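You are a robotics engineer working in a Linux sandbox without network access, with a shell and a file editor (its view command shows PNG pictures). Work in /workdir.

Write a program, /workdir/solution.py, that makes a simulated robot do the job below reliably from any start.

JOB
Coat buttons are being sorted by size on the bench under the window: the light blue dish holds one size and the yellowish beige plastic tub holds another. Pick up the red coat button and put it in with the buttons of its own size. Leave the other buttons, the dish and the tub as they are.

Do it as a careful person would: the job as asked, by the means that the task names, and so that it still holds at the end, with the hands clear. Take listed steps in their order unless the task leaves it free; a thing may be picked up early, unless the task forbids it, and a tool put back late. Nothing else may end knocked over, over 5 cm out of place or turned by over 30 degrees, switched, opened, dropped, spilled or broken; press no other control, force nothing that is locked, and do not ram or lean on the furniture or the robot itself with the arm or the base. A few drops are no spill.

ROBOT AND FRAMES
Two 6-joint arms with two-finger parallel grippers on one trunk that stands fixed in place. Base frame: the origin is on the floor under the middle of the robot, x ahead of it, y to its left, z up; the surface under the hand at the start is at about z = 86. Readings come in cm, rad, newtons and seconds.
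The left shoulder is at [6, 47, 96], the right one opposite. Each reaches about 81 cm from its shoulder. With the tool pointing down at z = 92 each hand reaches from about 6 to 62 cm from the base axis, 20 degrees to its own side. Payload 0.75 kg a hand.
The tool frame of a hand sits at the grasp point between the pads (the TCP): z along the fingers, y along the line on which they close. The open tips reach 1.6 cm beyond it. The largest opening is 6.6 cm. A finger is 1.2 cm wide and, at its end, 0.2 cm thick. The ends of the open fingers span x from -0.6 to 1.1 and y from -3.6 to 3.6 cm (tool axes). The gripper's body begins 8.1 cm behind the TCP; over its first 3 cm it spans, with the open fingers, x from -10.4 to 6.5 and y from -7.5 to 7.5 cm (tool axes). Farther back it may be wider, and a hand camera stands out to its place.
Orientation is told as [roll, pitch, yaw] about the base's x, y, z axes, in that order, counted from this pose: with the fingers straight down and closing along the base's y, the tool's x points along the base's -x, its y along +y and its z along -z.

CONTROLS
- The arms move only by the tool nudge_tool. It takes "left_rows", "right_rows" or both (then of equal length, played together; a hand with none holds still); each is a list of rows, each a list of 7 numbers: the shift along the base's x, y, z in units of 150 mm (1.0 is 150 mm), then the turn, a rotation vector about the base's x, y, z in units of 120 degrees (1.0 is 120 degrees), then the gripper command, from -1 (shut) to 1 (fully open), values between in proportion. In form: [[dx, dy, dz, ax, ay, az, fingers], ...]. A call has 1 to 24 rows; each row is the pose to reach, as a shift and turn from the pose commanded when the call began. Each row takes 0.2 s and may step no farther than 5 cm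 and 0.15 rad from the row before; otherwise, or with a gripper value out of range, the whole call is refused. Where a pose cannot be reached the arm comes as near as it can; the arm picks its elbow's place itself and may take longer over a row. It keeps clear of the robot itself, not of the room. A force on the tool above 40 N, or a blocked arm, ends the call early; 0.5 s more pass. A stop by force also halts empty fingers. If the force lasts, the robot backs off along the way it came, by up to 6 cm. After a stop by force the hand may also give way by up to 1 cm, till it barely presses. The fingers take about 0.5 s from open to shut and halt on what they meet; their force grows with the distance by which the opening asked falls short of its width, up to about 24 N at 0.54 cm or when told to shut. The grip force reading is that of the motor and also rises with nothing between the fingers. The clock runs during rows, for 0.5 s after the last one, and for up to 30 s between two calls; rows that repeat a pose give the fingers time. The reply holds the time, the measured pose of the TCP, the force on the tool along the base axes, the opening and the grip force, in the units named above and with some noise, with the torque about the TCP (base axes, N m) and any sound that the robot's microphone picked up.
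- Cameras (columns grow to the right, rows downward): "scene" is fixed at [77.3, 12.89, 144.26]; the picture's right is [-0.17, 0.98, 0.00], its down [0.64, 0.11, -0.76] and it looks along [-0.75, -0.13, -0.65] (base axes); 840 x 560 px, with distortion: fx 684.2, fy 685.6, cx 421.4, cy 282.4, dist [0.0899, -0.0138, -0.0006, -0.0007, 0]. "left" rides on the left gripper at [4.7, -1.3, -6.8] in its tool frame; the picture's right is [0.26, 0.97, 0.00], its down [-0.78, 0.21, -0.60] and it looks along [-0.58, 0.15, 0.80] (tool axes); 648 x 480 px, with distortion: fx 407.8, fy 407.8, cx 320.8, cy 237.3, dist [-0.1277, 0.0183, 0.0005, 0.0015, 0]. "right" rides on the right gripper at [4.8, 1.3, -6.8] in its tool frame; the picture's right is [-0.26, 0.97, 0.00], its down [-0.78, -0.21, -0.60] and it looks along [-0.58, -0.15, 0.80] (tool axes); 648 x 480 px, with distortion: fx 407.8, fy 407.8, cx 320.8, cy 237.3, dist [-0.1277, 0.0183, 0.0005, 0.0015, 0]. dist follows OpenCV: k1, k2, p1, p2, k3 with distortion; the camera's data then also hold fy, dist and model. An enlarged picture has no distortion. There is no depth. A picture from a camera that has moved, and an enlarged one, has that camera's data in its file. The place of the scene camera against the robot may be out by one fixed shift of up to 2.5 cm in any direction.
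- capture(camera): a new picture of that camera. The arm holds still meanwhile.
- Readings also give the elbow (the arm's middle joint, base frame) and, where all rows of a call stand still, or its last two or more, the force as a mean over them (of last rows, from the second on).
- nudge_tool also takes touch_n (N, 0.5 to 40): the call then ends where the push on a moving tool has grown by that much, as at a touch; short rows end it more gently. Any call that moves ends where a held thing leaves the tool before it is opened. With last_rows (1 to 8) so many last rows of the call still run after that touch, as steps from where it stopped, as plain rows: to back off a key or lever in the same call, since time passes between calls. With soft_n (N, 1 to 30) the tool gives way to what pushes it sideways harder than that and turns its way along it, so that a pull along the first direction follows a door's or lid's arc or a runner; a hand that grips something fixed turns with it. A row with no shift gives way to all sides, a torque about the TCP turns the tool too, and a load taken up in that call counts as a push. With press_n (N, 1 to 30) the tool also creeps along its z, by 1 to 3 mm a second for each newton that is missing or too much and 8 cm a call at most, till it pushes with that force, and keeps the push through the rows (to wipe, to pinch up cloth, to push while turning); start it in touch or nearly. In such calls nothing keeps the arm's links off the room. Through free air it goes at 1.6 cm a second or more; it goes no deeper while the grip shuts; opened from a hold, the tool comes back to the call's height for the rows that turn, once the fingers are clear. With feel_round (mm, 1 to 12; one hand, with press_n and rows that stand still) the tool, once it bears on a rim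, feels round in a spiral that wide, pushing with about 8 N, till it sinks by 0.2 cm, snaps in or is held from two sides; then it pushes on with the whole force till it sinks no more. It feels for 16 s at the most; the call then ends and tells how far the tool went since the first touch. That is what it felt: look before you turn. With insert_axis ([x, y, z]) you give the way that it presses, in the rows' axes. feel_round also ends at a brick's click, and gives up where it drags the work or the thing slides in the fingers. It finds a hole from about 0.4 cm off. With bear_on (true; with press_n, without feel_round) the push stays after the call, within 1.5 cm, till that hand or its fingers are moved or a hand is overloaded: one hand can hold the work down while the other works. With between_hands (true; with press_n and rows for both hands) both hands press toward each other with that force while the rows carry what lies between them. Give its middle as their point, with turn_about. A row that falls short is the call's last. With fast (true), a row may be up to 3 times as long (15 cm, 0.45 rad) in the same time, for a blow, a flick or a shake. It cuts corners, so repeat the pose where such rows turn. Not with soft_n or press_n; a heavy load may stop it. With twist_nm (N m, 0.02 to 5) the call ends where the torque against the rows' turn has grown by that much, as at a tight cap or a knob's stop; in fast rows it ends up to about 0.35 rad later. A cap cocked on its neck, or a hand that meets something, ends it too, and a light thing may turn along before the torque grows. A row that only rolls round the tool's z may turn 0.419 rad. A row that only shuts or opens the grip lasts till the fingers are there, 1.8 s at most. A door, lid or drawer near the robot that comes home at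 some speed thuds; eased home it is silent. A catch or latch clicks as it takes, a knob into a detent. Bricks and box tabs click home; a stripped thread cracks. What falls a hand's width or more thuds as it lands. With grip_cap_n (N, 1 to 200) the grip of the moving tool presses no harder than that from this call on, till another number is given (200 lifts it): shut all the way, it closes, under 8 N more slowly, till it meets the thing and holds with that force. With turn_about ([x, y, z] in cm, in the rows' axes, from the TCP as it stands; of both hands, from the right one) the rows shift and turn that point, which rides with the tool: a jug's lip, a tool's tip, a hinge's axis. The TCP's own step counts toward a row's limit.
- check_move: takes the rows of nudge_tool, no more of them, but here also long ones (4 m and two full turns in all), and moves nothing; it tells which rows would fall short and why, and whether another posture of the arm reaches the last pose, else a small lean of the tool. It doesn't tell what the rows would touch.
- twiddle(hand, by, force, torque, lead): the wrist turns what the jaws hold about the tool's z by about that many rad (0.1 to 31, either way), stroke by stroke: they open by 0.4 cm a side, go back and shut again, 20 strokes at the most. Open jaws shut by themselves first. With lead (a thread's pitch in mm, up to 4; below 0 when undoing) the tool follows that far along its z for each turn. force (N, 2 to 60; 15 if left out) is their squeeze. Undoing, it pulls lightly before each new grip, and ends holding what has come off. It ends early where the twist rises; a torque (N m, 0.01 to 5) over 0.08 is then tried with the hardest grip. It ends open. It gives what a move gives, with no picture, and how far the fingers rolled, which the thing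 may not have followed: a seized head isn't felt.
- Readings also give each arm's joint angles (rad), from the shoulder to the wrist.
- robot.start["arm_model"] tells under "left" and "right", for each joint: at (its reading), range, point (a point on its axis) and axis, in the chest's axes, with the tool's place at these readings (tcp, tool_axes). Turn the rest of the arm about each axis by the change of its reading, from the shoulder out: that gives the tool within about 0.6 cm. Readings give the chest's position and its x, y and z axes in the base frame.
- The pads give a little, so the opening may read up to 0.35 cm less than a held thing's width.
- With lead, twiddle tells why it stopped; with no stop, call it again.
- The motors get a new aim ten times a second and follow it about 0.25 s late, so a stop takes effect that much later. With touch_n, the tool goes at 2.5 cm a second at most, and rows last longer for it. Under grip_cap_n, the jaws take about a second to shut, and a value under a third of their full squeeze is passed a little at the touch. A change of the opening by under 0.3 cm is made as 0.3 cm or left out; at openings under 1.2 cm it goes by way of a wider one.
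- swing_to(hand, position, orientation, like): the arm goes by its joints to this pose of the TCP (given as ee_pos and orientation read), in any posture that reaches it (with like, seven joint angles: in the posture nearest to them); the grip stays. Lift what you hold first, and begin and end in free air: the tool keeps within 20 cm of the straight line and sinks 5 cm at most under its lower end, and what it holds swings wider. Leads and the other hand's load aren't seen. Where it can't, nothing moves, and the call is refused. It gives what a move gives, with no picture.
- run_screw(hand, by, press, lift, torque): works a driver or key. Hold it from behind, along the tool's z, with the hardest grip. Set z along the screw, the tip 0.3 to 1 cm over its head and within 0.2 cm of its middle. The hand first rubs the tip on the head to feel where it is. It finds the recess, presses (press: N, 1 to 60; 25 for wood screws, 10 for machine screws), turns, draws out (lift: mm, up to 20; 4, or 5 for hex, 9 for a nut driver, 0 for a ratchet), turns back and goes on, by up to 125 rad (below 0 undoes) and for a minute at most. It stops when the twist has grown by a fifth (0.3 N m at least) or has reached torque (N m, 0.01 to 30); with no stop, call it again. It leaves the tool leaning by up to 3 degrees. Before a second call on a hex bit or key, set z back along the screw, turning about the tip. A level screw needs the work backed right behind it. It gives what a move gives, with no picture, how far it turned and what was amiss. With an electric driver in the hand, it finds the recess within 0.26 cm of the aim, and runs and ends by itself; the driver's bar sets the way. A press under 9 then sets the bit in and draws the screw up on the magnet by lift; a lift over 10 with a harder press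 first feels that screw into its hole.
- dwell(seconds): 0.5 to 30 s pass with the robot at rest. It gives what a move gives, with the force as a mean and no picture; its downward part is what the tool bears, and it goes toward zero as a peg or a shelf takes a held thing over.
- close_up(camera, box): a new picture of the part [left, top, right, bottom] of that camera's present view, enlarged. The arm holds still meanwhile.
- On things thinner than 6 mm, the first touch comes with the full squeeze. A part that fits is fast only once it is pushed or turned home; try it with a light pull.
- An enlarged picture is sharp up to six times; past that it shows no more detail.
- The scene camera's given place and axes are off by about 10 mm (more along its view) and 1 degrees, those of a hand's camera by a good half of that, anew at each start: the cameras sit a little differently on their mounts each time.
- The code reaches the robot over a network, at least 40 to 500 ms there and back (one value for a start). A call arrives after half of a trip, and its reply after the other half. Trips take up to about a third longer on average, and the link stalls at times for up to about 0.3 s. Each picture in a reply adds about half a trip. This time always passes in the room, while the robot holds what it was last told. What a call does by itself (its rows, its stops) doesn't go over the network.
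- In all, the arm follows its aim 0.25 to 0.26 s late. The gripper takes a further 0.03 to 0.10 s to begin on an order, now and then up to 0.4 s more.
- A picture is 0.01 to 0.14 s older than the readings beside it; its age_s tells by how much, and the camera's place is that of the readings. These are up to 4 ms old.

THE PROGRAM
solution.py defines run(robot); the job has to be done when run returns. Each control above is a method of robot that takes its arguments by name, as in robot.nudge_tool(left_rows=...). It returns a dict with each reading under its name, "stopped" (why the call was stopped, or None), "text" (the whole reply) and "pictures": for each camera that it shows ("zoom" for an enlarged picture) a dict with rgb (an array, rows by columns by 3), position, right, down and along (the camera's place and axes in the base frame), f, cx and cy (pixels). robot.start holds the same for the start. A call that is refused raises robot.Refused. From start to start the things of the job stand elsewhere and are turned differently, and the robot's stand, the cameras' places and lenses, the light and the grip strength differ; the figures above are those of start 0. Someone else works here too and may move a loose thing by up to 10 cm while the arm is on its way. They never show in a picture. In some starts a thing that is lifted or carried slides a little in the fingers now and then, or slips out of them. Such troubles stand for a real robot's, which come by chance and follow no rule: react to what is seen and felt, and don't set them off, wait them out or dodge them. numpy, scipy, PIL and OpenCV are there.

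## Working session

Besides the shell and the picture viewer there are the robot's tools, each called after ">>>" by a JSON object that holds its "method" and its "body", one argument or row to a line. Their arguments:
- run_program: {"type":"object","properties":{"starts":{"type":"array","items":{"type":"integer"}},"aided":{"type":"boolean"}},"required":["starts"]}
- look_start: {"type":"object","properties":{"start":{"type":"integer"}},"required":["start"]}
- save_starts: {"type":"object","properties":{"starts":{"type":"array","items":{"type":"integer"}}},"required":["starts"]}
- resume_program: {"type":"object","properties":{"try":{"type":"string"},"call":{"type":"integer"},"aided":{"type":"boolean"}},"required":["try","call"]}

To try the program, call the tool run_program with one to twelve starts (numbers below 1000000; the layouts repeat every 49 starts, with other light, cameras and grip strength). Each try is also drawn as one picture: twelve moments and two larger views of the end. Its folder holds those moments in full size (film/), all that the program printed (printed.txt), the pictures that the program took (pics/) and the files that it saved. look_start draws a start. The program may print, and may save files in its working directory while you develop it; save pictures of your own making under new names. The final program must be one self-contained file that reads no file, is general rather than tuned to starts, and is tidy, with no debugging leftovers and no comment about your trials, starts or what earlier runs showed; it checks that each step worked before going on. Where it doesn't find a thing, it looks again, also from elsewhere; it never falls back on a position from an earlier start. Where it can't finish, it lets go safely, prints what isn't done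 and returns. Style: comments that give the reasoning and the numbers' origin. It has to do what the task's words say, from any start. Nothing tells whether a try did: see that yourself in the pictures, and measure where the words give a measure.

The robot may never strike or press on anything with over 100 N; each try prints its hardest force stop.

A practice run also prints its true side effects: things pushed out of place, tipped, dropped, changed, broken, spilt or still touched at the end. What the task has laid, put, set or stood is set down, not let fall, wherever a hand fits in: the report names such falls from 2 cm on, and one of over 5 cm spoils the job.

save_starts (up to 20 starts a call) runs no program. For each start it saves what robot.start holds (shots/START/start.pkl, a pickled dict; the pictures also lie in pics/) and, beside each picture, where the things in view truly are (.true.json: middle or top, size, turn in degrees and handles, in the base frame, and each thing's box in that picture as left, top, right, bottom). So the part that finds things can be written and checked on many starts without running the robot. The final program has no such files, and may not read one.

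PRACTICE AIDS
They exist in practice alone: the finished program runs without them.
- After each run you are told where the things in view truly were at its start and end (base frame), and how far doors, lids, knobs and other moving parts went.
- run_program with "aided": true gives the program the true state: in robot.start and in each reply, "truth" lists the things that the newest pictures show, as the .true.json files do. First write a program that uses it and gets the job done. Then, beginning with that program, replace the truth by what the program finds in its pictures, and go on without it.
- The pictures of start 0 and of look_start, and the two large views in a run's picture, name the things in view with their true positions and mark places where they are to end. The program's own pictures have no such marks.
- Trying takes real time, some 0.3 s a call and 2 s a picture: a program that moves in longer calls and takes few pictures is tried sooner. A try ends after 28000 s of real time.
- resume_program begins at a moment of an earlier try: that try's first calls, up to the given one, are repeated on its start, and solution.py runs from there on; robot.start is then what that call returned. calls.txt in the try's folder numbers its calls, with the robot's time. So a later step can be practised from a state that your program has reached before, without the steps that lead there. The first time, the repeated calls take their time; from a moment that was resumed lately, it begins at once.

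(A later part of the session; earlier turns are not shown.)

View /workdir/dev/m1.png

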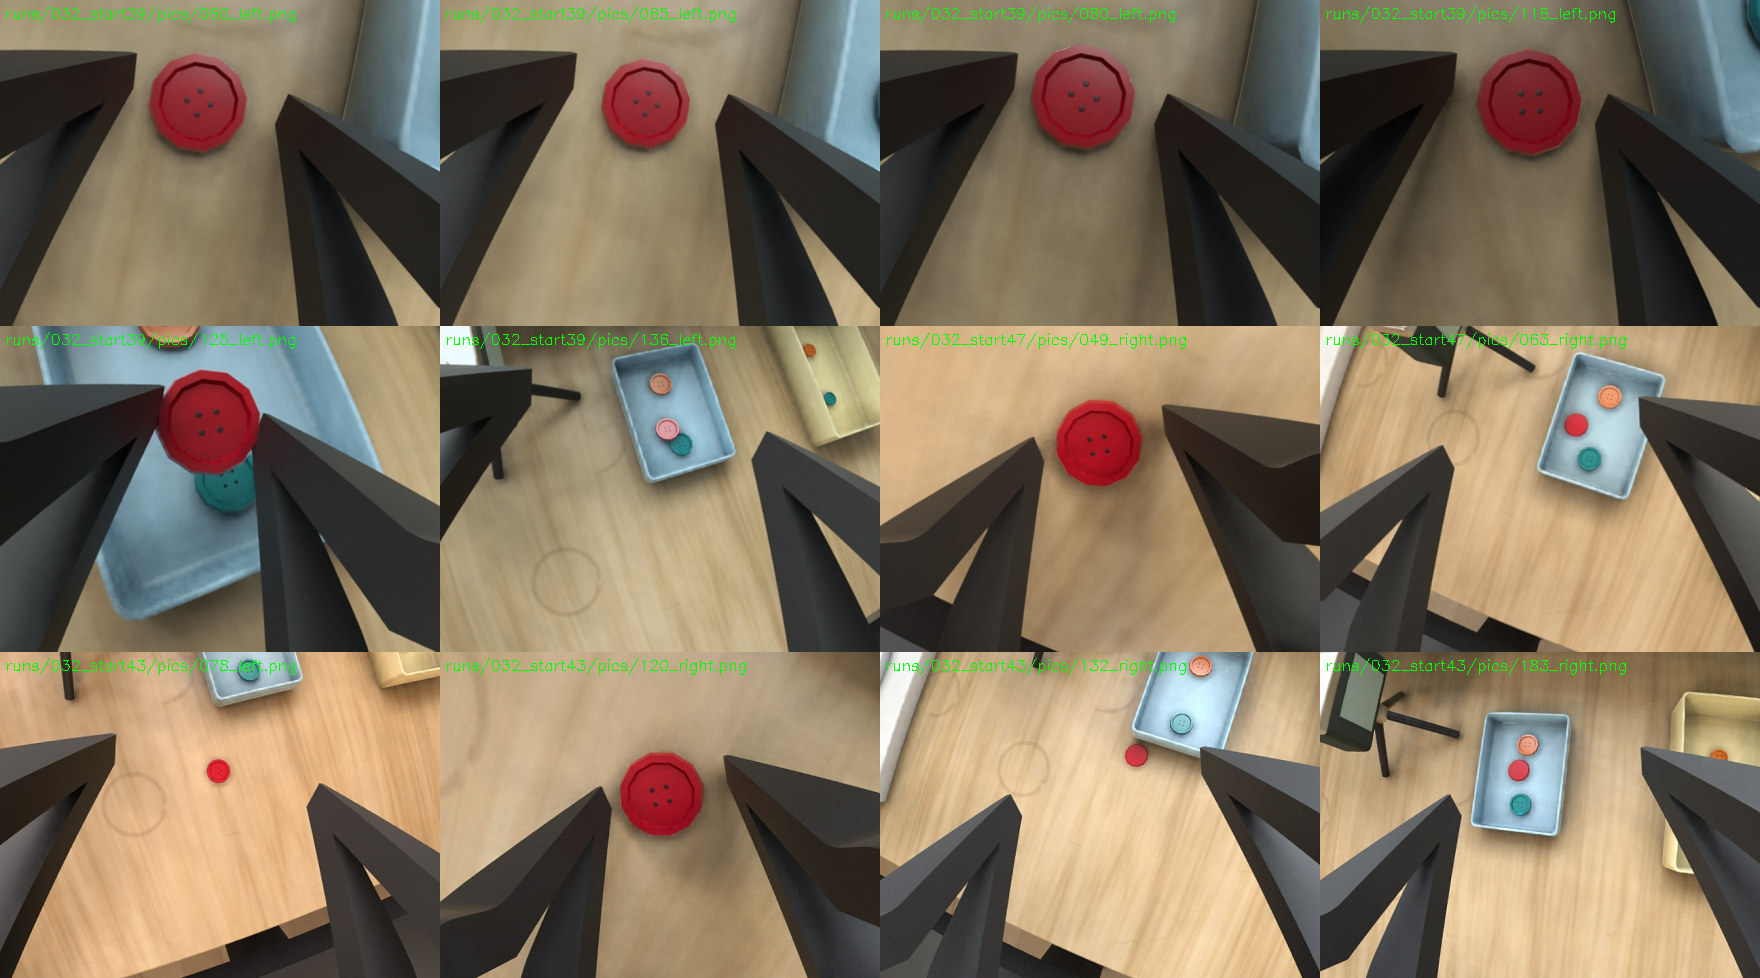

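View /workdir/runs/032_start39/film.png

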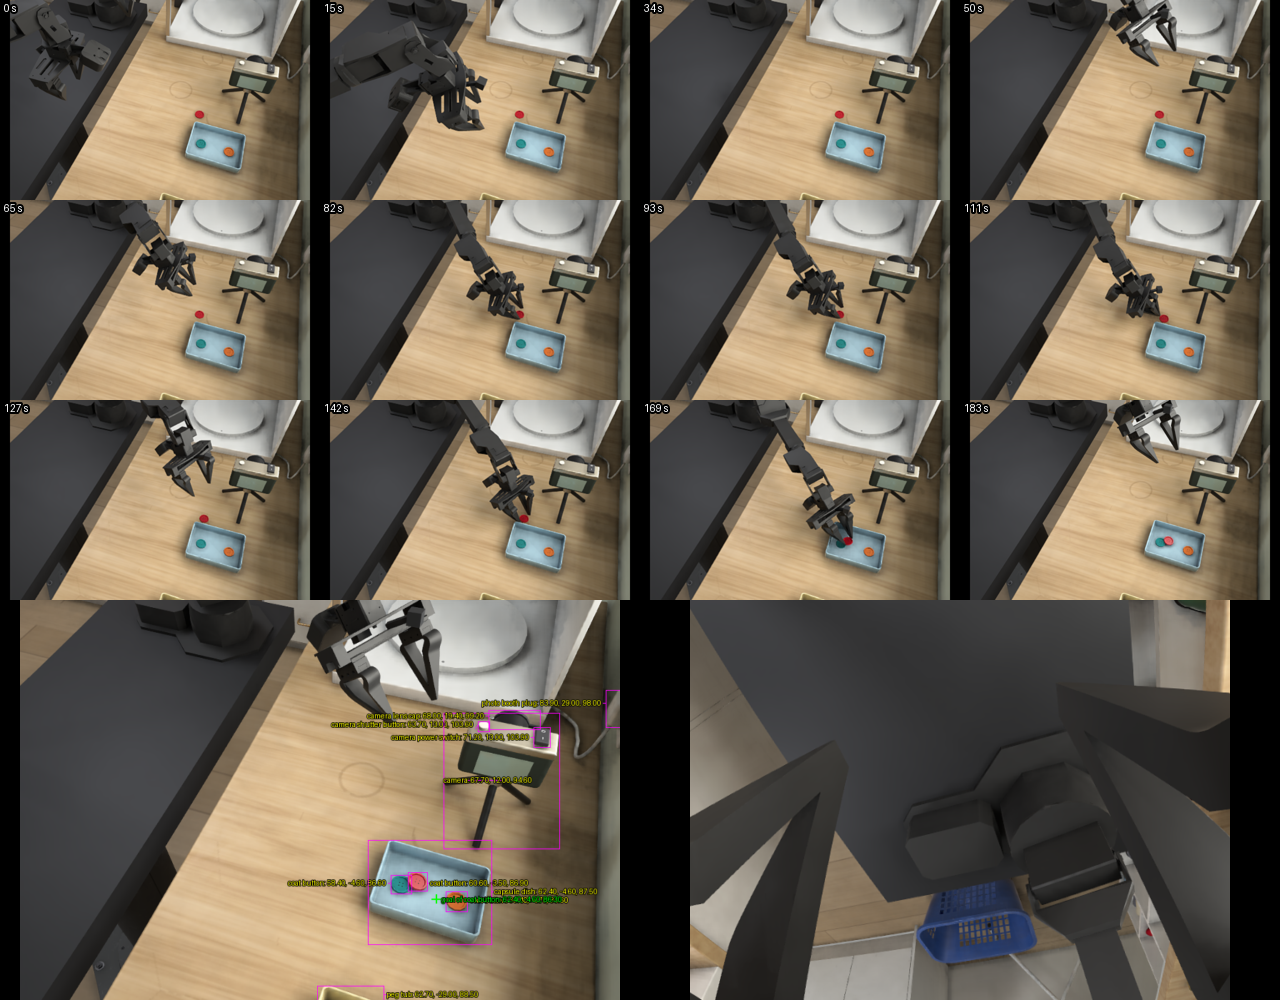

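>>> {"method": "run_program", "body": {
  "starts": [86,87,88,92,94,96,97,137,141,143]
}}

```text
start 86: the program ran to its end; ended at 92 s after 58 calls; force stops 0; side effects: none; picture: runs/033_start86/film.png
truly, at the start (base frame, cm): coat button middle [30.3, 11.2, 86.2], turned 160.0 degrees; capsule dish top [40.8, -5.0, 86.3], turned 0.0 degrees; camera shutter button middle [41.8, 13.0, 103.6], slid to -0.0 (shut 0.0, open 0.2); camera middle [45.8, 12.0, 94.6], turned -180.0 degrees; camera lens cap middle [46.1, 19.4, 99.2], turned to 0.0 degrees (shut 0.0, open 110.0); camera power switch middle [49.3, 13.0, 103.9], turned to -7.0 degrees (shut -7.0, open 7.0); coat button middle [36.8, -5.0, 86.6], turned 0.0 degrees; capsule dish middle [40.8, -5.0, 87.5], turned 0.0 degrees; coat button middle [44.8, -5.0, 86.6], turned 0.0 degrees; coat button middle [36.8, -29.0, 86.6], turned 0.0 degrees; peg tub middle [40.8, -29.0, 88.5], turned 0.0 degrees; coat button middle [44.8, -29.0, 86.6], turned 0.0 degrees
truly, at the end (base frame, cm): coat button middle [40.9, -5.2, 86.6], turned 150.0 degrees; capsule dish top [40.6, -4.7, 86.3], turned 0.0 degrees; camera shutter button middle [41.8, 13.0, 103.6], slid to -0.0 (shut 0.0, open 0.2); camera power switch middle [49.3, 13.0, 103.9], turned to -7.0 degrees (shut -7.0, open 7.0); camera middle [45.8, 12.0, 94.6], turned -180.0 degrees; capsule dish middle [40.6, -4.7, 87.5], turned 0.0 degrees; coat button middle [44.7, -4.8, 86.6], turned 0.0 degrees; coat button middle [36.7, -4.8, 86.6], turned 0.0 degrees; camera lens cap middle [46.1, 19.4, 99.2], turned to 0.0 degrees (shut 0.0, open 110.0); peg tub middle [40.8, -29.0, 88.5], turned 0.0 degrees; coat button middle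 [44.8, -29.0, 86.6], turned 0.0 degrees
truly, parts that move: camera shutter button slides from 0 (shut) to 2 (open) mm: -0 at the start, -0 to -0 on the way, -0 at the end; camera lens cap turns from 0 (shut) to 110 (open) degrees: 0 at the start, 0 to 0 on the way, 0 at the end; camera power switch turns from -7 (shut) to 7 (open) degrees: -7 at the start, -7 to -7 on the way, -7 at the end; shoe dryer lid turns from 0 (shut) to 80 (open) degrees: -0 at the start, -0 to -0 on the way, -0 at the end; shoe dryer air dial turns from 0 (shut) to 90 (open) degrees: 0 at the start, 0 to 0 on the way, 0 at the end; shoe dryer start button slides from 0 (shut) to 2 (open) mm: -0 at the start, -0 to -0 on the way, -0 at the end
The red button is 3.0 cm across; 3.0 cm in the dish, 2.2 cm in the tub
The red button lies in the dish.

start 87: the program ran to its end; ended at 125 s after 64 calls; force stops 0; side effects: none; picture: runs/033_start87/film.png
truly, at the start (base frame, cm): coat button middle [38.7, 12.2, 86.2], turned -127.0 degrees; capsule dish top [50.0, 7.7, 86.3], turned 0.0 degrees; camera shutter button middle [51.0, 25.7, 103.6], slid to -0.0 (shut 0.0, open 0.2); camera middle [55.0, 24.7, 94.6], turned -180.0 degrees; camera lens cap middle [55.3, 32.1, 99.2], turned to 0.0 degrees (shut 0.0, open 110.0); camera power switch middle [58.5, 25.7, 103.9], turned to -7.0 degrees (shut -7.0, open 7.0); coat button middle [46.0, -16.3, 86.6], turned 0.0 degrees; coat button middle [46.0, 7.7, 86.6], turned 0.0 degrees; capsule dish middle [50.0, 7.7, 87.5], turned 0.0 degrees; peg tub middle [50.0, -16.3, 88.5], turned 0.0 degrees; coat button middle [54.0, 7.7, 86.6], turned 0.0 degrees; coat button middle [54.0, -16.3, 86.6], turned 0.0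 degrees; photo booth turntable middle [55.0, 55.0, 89.9], turned to -0.0 degrees (shut 0.0, open 360.0); photo booth middle [53.3, 55.0, 107.6], turned -90.0 degrees
truly, at the end (base frame, cm): coat button middle [49.5, 6.2, 86.6], turned -125.0 degrees; capsule dish top [50.0, 7.7, 86.3], turned 0.0 degrees; camera shutter button middle [51.0, 25.7, 103.6], slid to -0.0 (shut 0.0, open 0.2); camera power switch middle [58.5, 25.7, 103.9], turned to -7.0 degrees (shut -7.0, open 7.0); camera middle [55.0, 24.7, 94.6], turned -180.0 degrees; coat button middle [46.0, 7.7, 86.6], turned 0.0 degrees; capsule dish middle [50.0, 7.7, 87.5], turned 0.0 degrees; camera lens cap middle [55.3, 32.1, 99.2], turned to 0.0 degrees (shut 0.0, open 110.0); coat button middle [54.0, 7.7, 86.6], turned 0.0 degrees; peg tub middle [50.0, -16.3, 88.5], turned 0.0 degrees; coat button middle [46.0, -16.3, 86.6], turned 0.0 degrees; coat button middle [54.0, -16.3, 86.6], turned 0.0 degrees
truly, parts that move: camera shutter button slides from 0 (shut) to 2 (open) mm: -0 at the start, -0 to -0 on the way, -0 at the end; camera lens cap turns from 0 (shut) to 110 (open) degrees: 0 at the start, 0 to 0 on the way, 0 at the end; camera power switch turns from -7 (shut) to 7 (open) degrees: -7 at the start, -7 to -7 on the way, -7 at the end; photo booth turntable turns from 0 (shut) to 360 (open) degrees: -0 at the start, -0 to -0 on the way, -0 at the end
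The red button is 2.9 cm across; 2.9 cm in the dish, 2.1 cm in the tub
The red button lies in the dish.

start 88: the program ran to its end; ended at 196 s after 116 calls; force stops 4, the hardest at 40 N; side effects: none; picture: runs/033_start88/film.png
truly, at the start (base frame, cm): coat button middle [55.9, 5.1, 86.2], turned -41.0 degrees; capsule dish top [62.7, -5.0, 86.3], turned 0.0 degrees; photo booth turntable dial middle [30.5, 69.0, 89.1], turned to 0.0 degrees (shut 0.0, open 90.0); photo booth light switch middle [31.1, 61.5, 89.1], turned to -7.0 degrees (shut -7.0, open 7.0); photo booth middle [53.3, 55.0, 107.6], turned -90.0 degrees; photo booth turntable middle [55.0, 55.0, 89.9], turned to -0.0 degrees (shut 0.0, open 360.0); coat button middle [58.7, -5.0, 86.6], turned 0.0 degrees; coat button middle [58.7, -29.0, 86.6], turned 0.0 degrees; capsule dish middle [62.7, -5.0, 87.5], turned 0.0 degrees; peg tub middle [62.7, -29.0, 88.5], turned 0.0 degrees; coat button middle [66.7, -5.0, 86.6], turned 0.0 degrees; coat button middle [66.7, -29.0, 86.6], turned 0.0 degrees; camera shutter button middle [63.7, 13.0, 103.6], slid to -0.0 (shut 0.0, open 0.2)
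truly, at the end (base frame, cm): coat button middle [62.6, -5.0, 86.6], turned -66.0 degrees; capsule dish top [62.4, -5.1, 86.3], turned 1.0 degrees; coat button middle [58.4, -5.1, 86.6], turned 1.0 degrees; capsule dish middle [62.4, -5.1, 87.5], turned 1.0 degrees; camera shutter button middle [63.7, 13.0, 103.6], slid to -0.0 (shut 0.0, open 0.2); coat button middle [66.4, -5.0, 86.6], turned 1.0 degrees; peg tub middle [62.7, -29.0, 88.5], turned 0.0 degrees; coat button middle [58.7, -29.0, 86.6], turned 0.0 degrees; camera power switch middle [71.2, 13.0, 103.9], turned to -7.0 degrees (shut -7.0, open 7.0); camera middle [67.7, 12.0, 94.6], turned -180.0 degrees; coat button middle [66.7, -29.0, 86.6], turned 0.0 degrees; succulent middle [86.0, -27.0, 115.5], turned 0.0 degrees; camera lens cap middle [68.0, 19.4, 99.2], turned to 0.0 degrees (shut 0.0, open 110.0)
truly, parts that move: photo booth turntable dial turns from 0 (shut) to 90 (open) degrees: 0 at the start, 0 to 0 on the way, 0 at the end; photo booth light switch turns from -7 (shut) to 7 (open) degrees: -7 at the start, -7 to -7 on the way, -7 at the end; photo booth turntable turns from 0 (shut) to 360 (open) degrees: -0 at the start, -0 to -0 on the way, -0 at the end; camera shutter button slides from 0 (shut) to 2 (open) mm: -0 at the start, -0 to -0 on the way, -0 at the end; camera power switch turns from -7 (shut) to 7 (open) degrees: -7 at the start, -7 to -7 on the way, -7 at the end; camera lens cap turns from 0 (shut) to 110 (open) degrees: 0 at the start, 0 to 0 on the way, 0 at the end; shoe dryer lid turns from 0 (shut) to 80 (open) degrees: -0 at the start, -0 to -0 on the way, -0 at the end
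The red button is 2.9 cm across; 2.9 cm in the dish, 2.1 cm in the tub
The red button lies in the dish.

start 92: the program ran to its end; ended at 202 s after 110 calls; force stops 0; side effects: none; picture: runs/033_start92/film.png
truly, at the start (base frame, cm): coat button middle [55.8, 6.8, 86.2], turned -100.0 degrees; capsule dish top [63.4, -5.0, 86.3], turned 0.0 degrees; camera shutter button middle [64.4, 13.0, 103.6], slid to -0.0 (shut 0.0, open 0.2); coat button middle [59.4, -5.0, 86.6], turned 0.0 degrees; capsule dish middle [63.4, -5.0, 87.5], turned 0.0 degrees; coat button middle [59.4, -29.0, 86.6], turned 0.0 degrees; camera middle [68.4, 12.0, 94.6], turned -180.0 degrees; camera lens cap middle [68.7, 19.4, 99.2], turned to 0.0 degrees (shut 0.0, open 110.0); shoe dryer air dial middle [31.0, -51.5, 89.7], turned to 0.0 degrees (shut 0.0, open 90.0)
truly, at the end (base frame, cm): coat button middle [63.3, -5.2, 86.6], turned -108.0 degrees; capsule dish top [63.4, -5.1, 86.3], turned 1.0 degrees; coat button middle [59.4, -5.1, 86.6], turned 1.0 degrees; capsule dish middle [63.4, -5.1, 87.5], turned 1.0 degrees; camera shutter button middle [64.4, 13.0, 103.6], slid to -0.0 (shut 0.0, open 0.2); coat button middle [67.4, -5.0, 86.6], turned 0.0 degrees; coat button middle [59.4, -29.0, 86.6], turned 0.0 degrees; peg tub middle [63.4, -29.0, 88.5], turned 0.0 degrees; camera power switch middle [71.9, 13.0, 103.9], turned to -7.0 degrees (shut -7.0, open 7.0); camera middle [68.4, 12.0, 94.6], turned -180.0 degrees; coat button middle [67.4, -29.0, 86.6], turned 0.0 degrees; camera lens cap middle [68.7, 19.4, 99.2], turned to 0.0 degrees (shut 0.0, open 110.0)
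truly, parts that move: camera shutter button slides from 0 (shut) to 2 (open) mm: -0 at the start, -0 to -0 on the way, -0 at the end; camera lens cap turns from 0 (shut) to 110 (open) degrees: 0 at the start, 0 to 0 on the way, 0 at the end; shoe dryer air dial turns from 0 (shut) to 90 (open) degrees: 0 at the start, 0 to 0 on the way, 0 at the end; camera power switch turns from -7 (shut) to 7 (open) degrees: -7 at the start, -7 to -7 on the way, -7 at the end; shoe dryer lid turns from 0 (shut) to 80 (open) degrees: -0 at the start, -0 to -0 on the way, -0 at the end
The red button is 2.9 cm across; 2.9 cm in the dish, 2.0 cm in the tub
The red button lies in the dish.

start 94: the program ran to its end; ended at 101 s after 58 calls; force stops 0; side effects: none; picture: runs/033_start94/film.png
truly, at the start (base frame, cm): coat button middle [46.3, -9.7, 86.2], turned 165.0 degrees; capsule dish top [63.5, -20.0, 86.3], turned 0.0 degrees; coat button middle [59.5, -44.0, 86.6], turned 0.0 degrees; peg tub middle [63.5, -44.0, 88.5], turned 0.0 degrees; coat button middle [59.5, -20.0, 86.6], turned 0.0 degrees; coat button middle [67.5, -44.0, 86.6], turned 0.0 degrees; capsule dish middle [63.5, -20.0, 87.5], turned 0.0 degrees; camera shutter button middle [64.5, -2.0, 103.6], slid to -0.0 (shut 0.0, open 0.2); coat button middle [67.5, -20.0, 86.6], turned 0.0 degrees; shoe dryer lid middle [42.9, -75.0, 102.8], turned to -0.0 degrees (shut 0.0, open 80.0); camera lens cap middle [68.8, 4.4, 99.2], turned to 0.0 degrees (shut 0.0, open 110.0); camera middle [68.5, -3.0, 94.6], turned 180.0 degrees; shoe dryer middle [43.0, -75.0, 89.5], turned -90.0 degrees; photo booth turntable middle [50.0, 40.0, 89.9], turned to -0.0 degrees (shut 0.0, open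 360.0); photo booth middle [48.3, 40.0, 107.6], turned -90.0 degrees; camera power switch middle [72.0, -2.0, 103.9], turned to -7.0 degrees (shut -7.0, open 7.0)
truly, at the end (base frame, cm): coat button middle [62.8, -21.2, 86.6], turned 154.0 degrees; capsule dish top [63.5, -20.1, 86.3], turned 1.0 degrees; camera shutter button middle [64.5, -2.0, 103.6], slid to -0.0 (shut 0.0, open 0.2); coat button middle [59.5, -20.0, 86.6], turned 1.0 degrees; capsule dish middle [63.5, -20.1, 87.5], turned 1.0 degrees; coat button middle [67.5, -19.9, 86.6], turned 1.0 degrees; camera power switch middle [72.0, -2.0, 103.9], turned to -7.0 degrees (shut -7.0, open 7.0); camera middle [68.5, -3.0, 94.6], turned 180.0 degrees; peg tub middle [63.5, -44.0, 88.5], turned 0.0 degrees; coat button middle [59.5, -44.0, 86.6], turned 0.0 degrees; coat button middle [67.5, -44.0, 86.6], turned 0.0 degrees; camera lens cap middle [68.8, 4.4, 99.2], turned to 0.0 degrees (shut 0.0, open 110.0)
truly, parts that move: camera shutter button slides from 0 (shut) to 2 (open) mm: -0 at the start, -0 to -0 on the way, -0 at the end; shoe dryer lid turns from 0 (shut) to 80 (open) degrees: -0 at the start, -0 to -0 on the way, -0 at the end; camera lens cap turns from 0 (shut) to 110 (open) degrees: 0 at the start, 0 to 0 on the way, 0 at the end; photo booth turntable turns from 0 (shut) to 360 (open) degrees: -0 at the start, -0 to -0 on the way, -0 at the end; camera power switch turns from -7 (shut) to 7 (open) degrees: -7 at the start, -7 to -7 on the way, -7 at the end
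The red button is 2.9 cm across; 2.9 cm in the dish, 2.1 cm in the tub
The red button lies in the dish.

start 96: the program ran to its end; ended at 121 s after 62 calls; force stops 0; side effects: none; picture: runs/033_start96/film.png
truly, at the start (base frame, cm): coat button middle [36.5, 3.7, 86.2], turned -140.0 degrees; capsule dish top [54.2, -5.0, 86.3], turned 0.0 degrees; camera shutter button middle [55.2, 13.0, 103.6], slid to -0.0 (shut 0.0, open 0.2); coat button middle [50.2, -5.0, 86.6], turned 0.0 degrees; coat button middle [50.2, -29.0, 86.6], turned 0.0 degrees; camera middle [59.2, 12.0, 94.6], turned 180.0 degrees; capsule dish middle [54.2, -5.0, 87.5], turned 0.0 degrees; peg tub middle [54.2, -29.0, 88.5], turned 0.0 degrees; camera lens cap middle [59.5, 19.4, 99.2], turned to 0.0 degrees (shut 0.0, open 110.0); camera power switch middle [62.7, 13.0, 103.9], turned to -7.0 degrees (shut -7.0, open 7.0); coat button middle [58.2, -5.0, 86.6], turned 0.0 degrees; coat button middle [58.2, -29.0, 86.6], turned 0.0 degrees
truly, at the end (base frame, cm): coat button middle [53.7, -5.2, 86.6], turned -154.0 degrees; capsule dish top [54.1, -4.7, 86.3], turned 0.0 degrees; camera shutter button middle [55.2, 13.0, 103.6], slid to -0.0 (shut 0.0, open 0.2); coat button middle [50.2, -4.9, 86.6], turned 0.0 degrees; capsule dish middle [54.1, -4.7, 87.5], turned 0.0 degrees; camera power switch middle [62.7, 13.0, 103.9], turned to -7.0 degrees (shut -7.0, open 7.0); coat button middle [58.1, -4.8, 86.6], turned 0.0 degrees; camera middle [59.2, 12.0, 94.6], turned 180.0 degrees; peg tub middle [54.2, -29.0, 88.5], turned 0.0 degrees; camera lens cap middle [59.5, 19.4, 99.2], turned to 0.0 degrees (shut 0.0, open 110.0)
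truly, parts that move: camera shutter button slides from 0 (shut) to 2 (open) mm: -0 at the start, -0 to -0 on the way, -0 at the end; camera lens cap turns from 0 (shut) to 110 (open) degrees: 0 at the start, 0 to 0 on the way, 0 at the end; camera power switch turns from -7 (shut) to 7 (open) degrees: -7 at the start, -7 to -7 on the way, -7 at the end; shoe dryer lid turns from 0 (shut) to 80 (open) degrees: -0 at the start, -0 to -0 on the way, -0 at the end
The red button is 3.0 cm across; 2.9 cm in the dish, 2.1 cm in the tub
The red button lies in the dish.

start 97: the program ran to its end; ended at 133 s after 70 calls; force stops 0; side effects: none; picture: runs/033_start97/film.png
truly, at the start (base frame, cm): coat button middle [39.1, 21.2, 86.2], turned -56.0 degrees; capsule dish top [55.0, 6.6, 86.3], turned 0.0 degrees; camera shutter button middle [56.0, 24.6, 103.6], slid to -0.0 (shut 0.0, open 0.2); camera middle [60.0, 23.6, 94.6], turned -180.0 degrees; camera lens cap middle [60.3, 31.0, 99.2], turned to 0.0 degrees (shut 0.0, open 110.0); coat button middle [51.0, 6.6, 86.6], turned 0.0 degrees; coat button middle [51.0, -17.4, 86.6], turned 0.0 degrees; camera power switch middle [63.5, 24.6, 103.9], turned to -7.0 degrees (shut -7.0, open 7.0); capsule dish middle [55.0, 6.6, 87.5], turned 0.0 degrees; peg tub middle [55.0, -17.4, 88.5], turned 0.0 degrees; coat button middle [59.0, 6.6, 86.6], turned 0.0 degrees; coat button middle [59.0, -17.4, 86.6], turned 0.0 degrees
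truly, at the end (base frame, cm): coat button middle [54.6, 4.9, 86.6], turned -62.0 degrees; capsule dish top [54.8, 6.3, 86.3], turned 0.0 degrees; camera shutter button middle [56.0, 24.6, 103.6], slid to -0.0 (shut 0.0, open 0.2); camera power switch middle [63.5, 24.6, 103.9], turned to -7.0 degrees (shut -7.0, open 7.0); camera middle [60.0, 23.6, 94.6], turned -180.0 degrees; coat button middle [50.9, 6.5, 86.6], turned 0.0 degrees; capsule dish middle [54.8, 6.3, 87.5], turned 0.0 degrees; camera lens cap middle [60.3, 31.0, 99.2], turned to 0.0 degrees (shut 0.0, open 110.0); coat button middle [58.9, 6.4, 86.6], turned 0.0 degrees; peg tub middle [55.0, -17.4, 88.5], turned 0.0 degrees; coat button middle [51.0, -17.4, 86.6], turned 0.0 degrees; coat button middle [59.0, -17.4, 86.6], turned 0.0 degrees
truly, parts that move: camera shutter button slides from 0 (shut) to 2 (open) mm: -0 at the start, -0 to -0 on the way, -0 at the end; camera lens cap turns from 0 (shut) to 110 (open) degrees: 0 at the start, 0 to 0 on the way, 0 at the end; camera power switch turns from -7 (shut) to 7 (open) degrees: -7 at the start, -7 to -7 on the way, -7 at the end; shoe dryer lid turns from 0 (shut) to 80 (open) degrees: -0 at the start, -0 to -0 on the way, -0 at the end; photo booth turntable turns from 0 (shut) to 360 (open) degrees: -0 at the start, -0 to -0 on the way, -0 at the end
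The red button is 2.9 cm across; 2.9 cm in the dish, 2.1 cm in the tub
The red button lies in the dish.

start 137: the program ran to its end; ended at 243 s after 123 calls; force stops 0; side effects: none; picture: runs/033_start137/film.png
truly, at the start (base frame, cm): coat button middle [55.9, 5.1, 86.2], turned -41.0 degrees; capsule dish top [62.7, -5.0, 86.3], turned 0.0 degrees; photo booth turntable dial middle [30.5, 69.0, 89.1], turned to 0.0 degrees (shut 0.0, open 90.0); photo booth light switch middle [31.1, 61.5, 89.1], turned to -7.0 degrees (shut -7.0, open 7.0); photo booth middle [53.3, 55.0, 107.6], turned -90.0 degrees; photo booth turntable middle [55.0, 55.0, 89.9], turned to -0.0 degrees (shut 0.0, open 360.0); coat button middle [58.7, -5.0, 86.6], turned 0.0 degrees; capsule dish middle [62.7, -5.0, 87.5], turned 0.0 degrees; camera shutter button middle [63.7, 13.0, 103.6], slid to -0.0 (shut 0.0, open 0.2); coat button middle [58.7, -29.0, 86.6], turned 0.0 degrees; coat button middle [66.7, -5.0, 86.6], turned 0.0 degrees
truly, at the end (base frame, cm): coat button middle [62.0, -4.8, 86.6], turned -58.0 degrees; capsule dish top [62.5, -4.8, 86.3], turned -1.0 degrees; coat button middle [58.5, -4.9, 86.6], turned 0.0 degrees; capsule dish middle [62.5, -4.8, 87.5], turned -1.0 degrees; camera shutter button middle [63.7, 13.0, 103.6], slid to -0.0 (shut 0.0, open 0.2); coat button middle [66.5, -4.9, 86.6], turned 0.0 degrees; coat button middle [58.7, -29.0, 86.6], turned 0.0 degrees; peg tub middle [62.7, -29.0, 88.5], turned 0.0 degrees; camera power switch middle [71.2, 13.0, 103.9], turned to -7.0 degrees (shut -7.0, open 7.0); camera middle [67.7, 12.0, 94.6], turned -180.0 degrees; coat button middle [66.7, -29.0, 86.6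], turned 0.0 degrees; camera lens cap middle [68.0, 19.4, 99.2], turned to 0.0 degrees (shut 0.0, open 110.0)
truly, parts that move: photo booth turntable dial turns from 0 (shut) to 90 (open) degrees: 0 at the start, 0 to 0 on the way, 0 at the end; photo booth light switch turns from -7 (shut) to 7 (open) degrees: -7 at the start, -7 to -7 on the way, -7 at the end; photo booth turntable turns from 0 (shut) to 360 (open) degrees: -0 at the start, -0 to -0 on the way, -0 at the end; camera shutter button slides from 0 (shut) to 2 (open) mm: -0 at the start, -0 to -0 on the way, -0 at the end; camera power switch turns from -7 (shut) to 7 (open) degrees: -7 at the start, -7 to -7 on the way, -7 at the end; camera lens cap turns from 0 (shut) to 110 (open) degrees: 0 at the start, 0 to 0 on the way, 0 at the end; shoe dryer lid turns from 0 (shut) to 80 (open) degrees: -0 at the start, -0 to -0 on the way, -0 at the end; shoe dryer air dial turns from 0 (shut) to 90 (open) degrees: 0 at the start, 0 to 0 on the way, 0 at the end
The red button is 2.9 cm across; 2.8 cm in the dish, 2.0 cm in the tub
The red button lies in the dish.

start 141: the program ran to its end; ended at 220 s after 124 calls; force stops 0; side effects: none; picture: runs/033_start141/film.png
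truly, at the start (base frame, cm): coat button middle [55.8, 6.8, 86.2], turned -100.0 degrees; capsule dish top [63.4, -5.0, 86.3], turned 0.0 degrees; camera shutter button middle [64.4, 13.0, 103.6], slid to -0.0 (shut 0.0, open 0.2); camera middle [68.4, 12.0, 94.6], turned -180.0 degrees; camera lens cap middle [68.7, 19.4, 99.2], turned to 0.0 degrees (shut 0.0, open 110.0); coat button middle [59.4, -5.0, 86.6], turned 0.0 degrees; camera power switch middle [71.9, 13.0, 103.9], turned to -7.0 degrees (shut -7.0, open 7.0); capsule dish middle [63.4, -5.0, 87.5], turned 0.0 degrees; coat button middle [59.4, -29.0, 86.6], turned 0.0 degrees; coat button middle [67.4, -5.0, 86.6], turned 0.0 degrees
truly, at the end (base frame, cm): coat button middle [63.5, -5.1, 86.6], turned -158.0 degrees; capsule dish top [63.3, -5.1, 86.3], turned 1.0 degrees; coat button middle [59.3, -5.0, 86.6], turned 0.0 degrees; capsule dish middle [63.3, -5.1, 87.5], turned 1.0 degrees; camera shutter button middle [64.4, 13.0, 103.6], slid to -0.0 (shut 0.0, open 0.2); coat button middle [67.3, -5.0, 86.6], turned 1.0 degrees; coat button middle [59.4, -29.0, 86.6], turned 0.0 degrees; peg tub middle [63.4, -29.0, 88.5], turned 0.0 degrees; camera power switch middle [71.9, 13.0, 103.9], turned to -7.0 degrees (shut -7.0, open 7.0); camera middle [68.4, 12.0, 94.6], turned -180.0 degrees; camera lens cap middle [68.7, 19.4, 99.2], turned to 0.0 degrees (shut 0.0, open 110.0)
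truly, parts that move: camera shutter button slides from 0 (shut) to 2 (open) mm: -0 at the start, -0 to -0 on the way, -0 at the end; camera lens cap turns from 0 (shut) to 110 (open) degrees: 0 at the start, 0 to 0 on the way, 0 at the end; camera power switch turns from -7 (shut) to 7 (open) degrees: -7 at the start, -7 to -7 on the way, -7 at the end; shoe dryer lid turns from 0 (shut) to 80 (open) degrees: -0 at the start, -0 to -0 on the way, -0 at the end
The red button is 2.9 cm across; 2.9 cm in the dish, 2.0 cm in the tub
The red button lies in the dish.

start 143: the program ran to its end; ended at 117 s after 69 calls; force stops 0; side effects: none; picture: runs/033_start143/film.png
truly, at the start (base frame, cm): coat button middle [46.3, -9.7, 86.2], turned 165.0 degrees; coat button middle [59.5, -44.0, 86.6], turned 0.0 degrees; peg tub middle [63.5, -44.0, 88.5], turned 0.0 degrees; capsule dish middle [63.5, -20.0, 87.5], turned 0.0 degrees; coat button middle [67.5, -44.0, 86.6], turned 0.0 degrees; coat button middle [67.5, -20.0, 86.6], turned 0.0 degrees; camera lens cap middle [68.8, 4.4, 99.2], turned to 0.0 degrees (shut 0.0, open 110.0); camera middle [68.5, -3.0, 94.6], turned 180.0 degrees; shoe dryer lid middle [42.9, -75.0, 102.8], turned to -0.0 degrees (shut 0.0, open 80.0)
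truly, at the end (base frame, cm): coat button middle [63.0, -18.8, 86.6], turned 173.0 degrees; capsule dish top [63.4, -19.8, 86.3], turned 0.0 degrees; coat button middle [59.4, -19.9, 86.6], turned 0.0 degrees; capsule dish middle [63.4, -19.8, 87.5], turned 0.0 degrees; camera middle [68.5, -3.0, 94.6], turned 180.0 degrees; coat button middle [67.4, -19.9, 86.6], turned 0.0 degrees; camera lens cap middle [68.8, 4.4, 99.2], turned to 0.0 degrees (shut 0.0, open 110.0); peg tub middle [63.5, -44.0, 88.5], turned 0.0 degrees; coat button middle [67.5, -44.0, 86.6], turned 0.0 degrees; photo booth light switch middle [26.1, 46.5, 89.1], turned to -7.0 degrees (shut -7.0, open 7.0); photo booth plug middle [78.9, 14.0, 98.0], turned -90.0 degrees
truly, parts that move: camera lens cap turns from 0 (shut) to 110 (open) degrees: 0 at the start, 0 to 0 on the way, 0 at the end; shoe dryer lid turns from 0 (shut) to 80 (open) degrees: -0 at the start, -0 to -0 on the way, -0 at the end; photo booth light switch turns from -7 (shut) to 7 (open) degrees: -7 at the start, -7 to -7 on the way, -7 at the end; camera shutter button slides from 0 (shut) to 2 (open) mm: -0 at the start, -0 to -0 on the way, -0 at the end; camera power switch turns from -7 (shut) to 7 (open) degrees: -7 at the start, -7 to -7 on the way, -7 at the end
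The red button is 2.9 cm across; 2.9 cm in the dish, 2.1 cm in the tub
The red button lies in the dish.
```

```bash
cd /workdir; cp solution.py /tmp/final_solution.py; md5sum solution.py; awk '{printf "%s:%s%s ", $1,$2,($4=="capture"?"C":"")}' runs/033_start88/calls.txt; echo; cat runs/033_start88/printed.txt; ls runs/033_start88/film
```

```text
5b953ca952f3cf032e6382fc50b00ca3  solution.py
1:4.9 2:7.7 3:12.3 4:16.8 5:17.8 6:19.0 7:20.2 8:20.2C 9:22.2 10:22.3C 11:25.4 12:26.5 13:26.6C 14:30.1 15:30.2C 16:36.6 17:38.0 18:39.2 19:43.8 20:48.4 21:49.6 22:50.7 23:50.8C 24:52.7 25:52.8C 26:56.6 27:56.7C 28:60.3 29:61.9 30:62.0C 31:63.6 32:64.8 33:66.0 34:67.2 35:68.3 36:69.6 37:69.7C 38:72.3 39:73.5 40:74.7 41:75.9 42:77.0 43:78.2 44:78.3C 45:81.8 46:84.7 47:86.1 48:87.2 49:89.6 50:89.7C 51:92.4 52:93.5 53:94.7 54:95.9 55:97.1 56:98.3 57:101.1 58:103.0 59:105.0 60:107.8 61:109.4 62:110.8 63:110.9C 64:118.4 65:119.3 66:120.5 67:121.7 68:126.3 69:127.9 70:129.1 71:130.2 72:130.3C 73:132.7 74:132.7C 75:137.8 76:137.8C 77:141.5 78:143.1 79:143.1C 80:144.8 81:146.0 82:146.1C 83:147.7 84:148.9 85:150.1 86:151.2 87:152.4 88:153.6 89:153.7C 90:157.2 91:159.4 92:161.0 93:162.2 94:166.2 95:167.3 96:167.4C 97:169.4 98:170.6 99:171.8 100:172.9 101:174.1 102:175.3 103:176.5 104:177.7 105:178.8 106:181.6 107:183.8 108:185.8 109:186.9 110:189.7 111:191.3 112:192.6 113:193.6 114:195.0 115:196.2 116:196.3C 
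The red button is 2.9 cm across; 2.9 cm in the dish, 2.1 cm in the tub
The red button lies in the dish.
00_0s.png
01_17s.png
02_37s.png
03_50s.png
04_67s.png
05_78s.png
06_95s.png
07_108s.png
08_138s.png
09_154s.png
10_182s.png
11_196s.png
```

View /workdir/runs/033_start88/film.png

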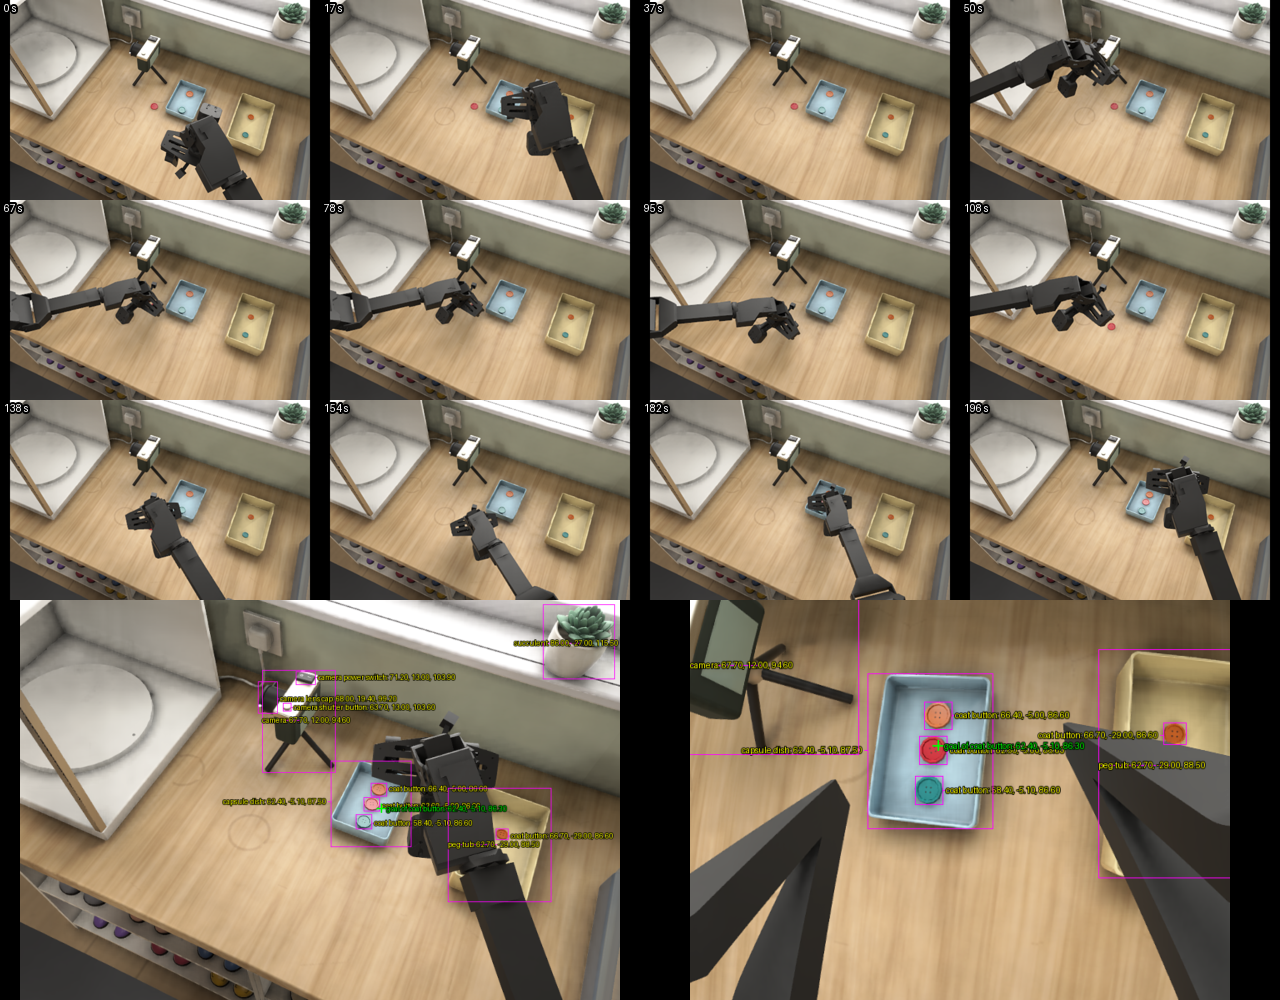

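```bash
cd /workdir && md5sum solution.py /tmp/final_solution.py && ls && ls -dt */ | head -20
```

```text
5b953ca952f3cf032e6382fc50b00ca3  solution.py
5b953ca952f3cf032e6382fc50b00ca3  /tmp/final_solution.py
dev
pics
runs
shots
solution.py
src
start0
runs/
src/
dev/
shots/
pics/
start0/
```

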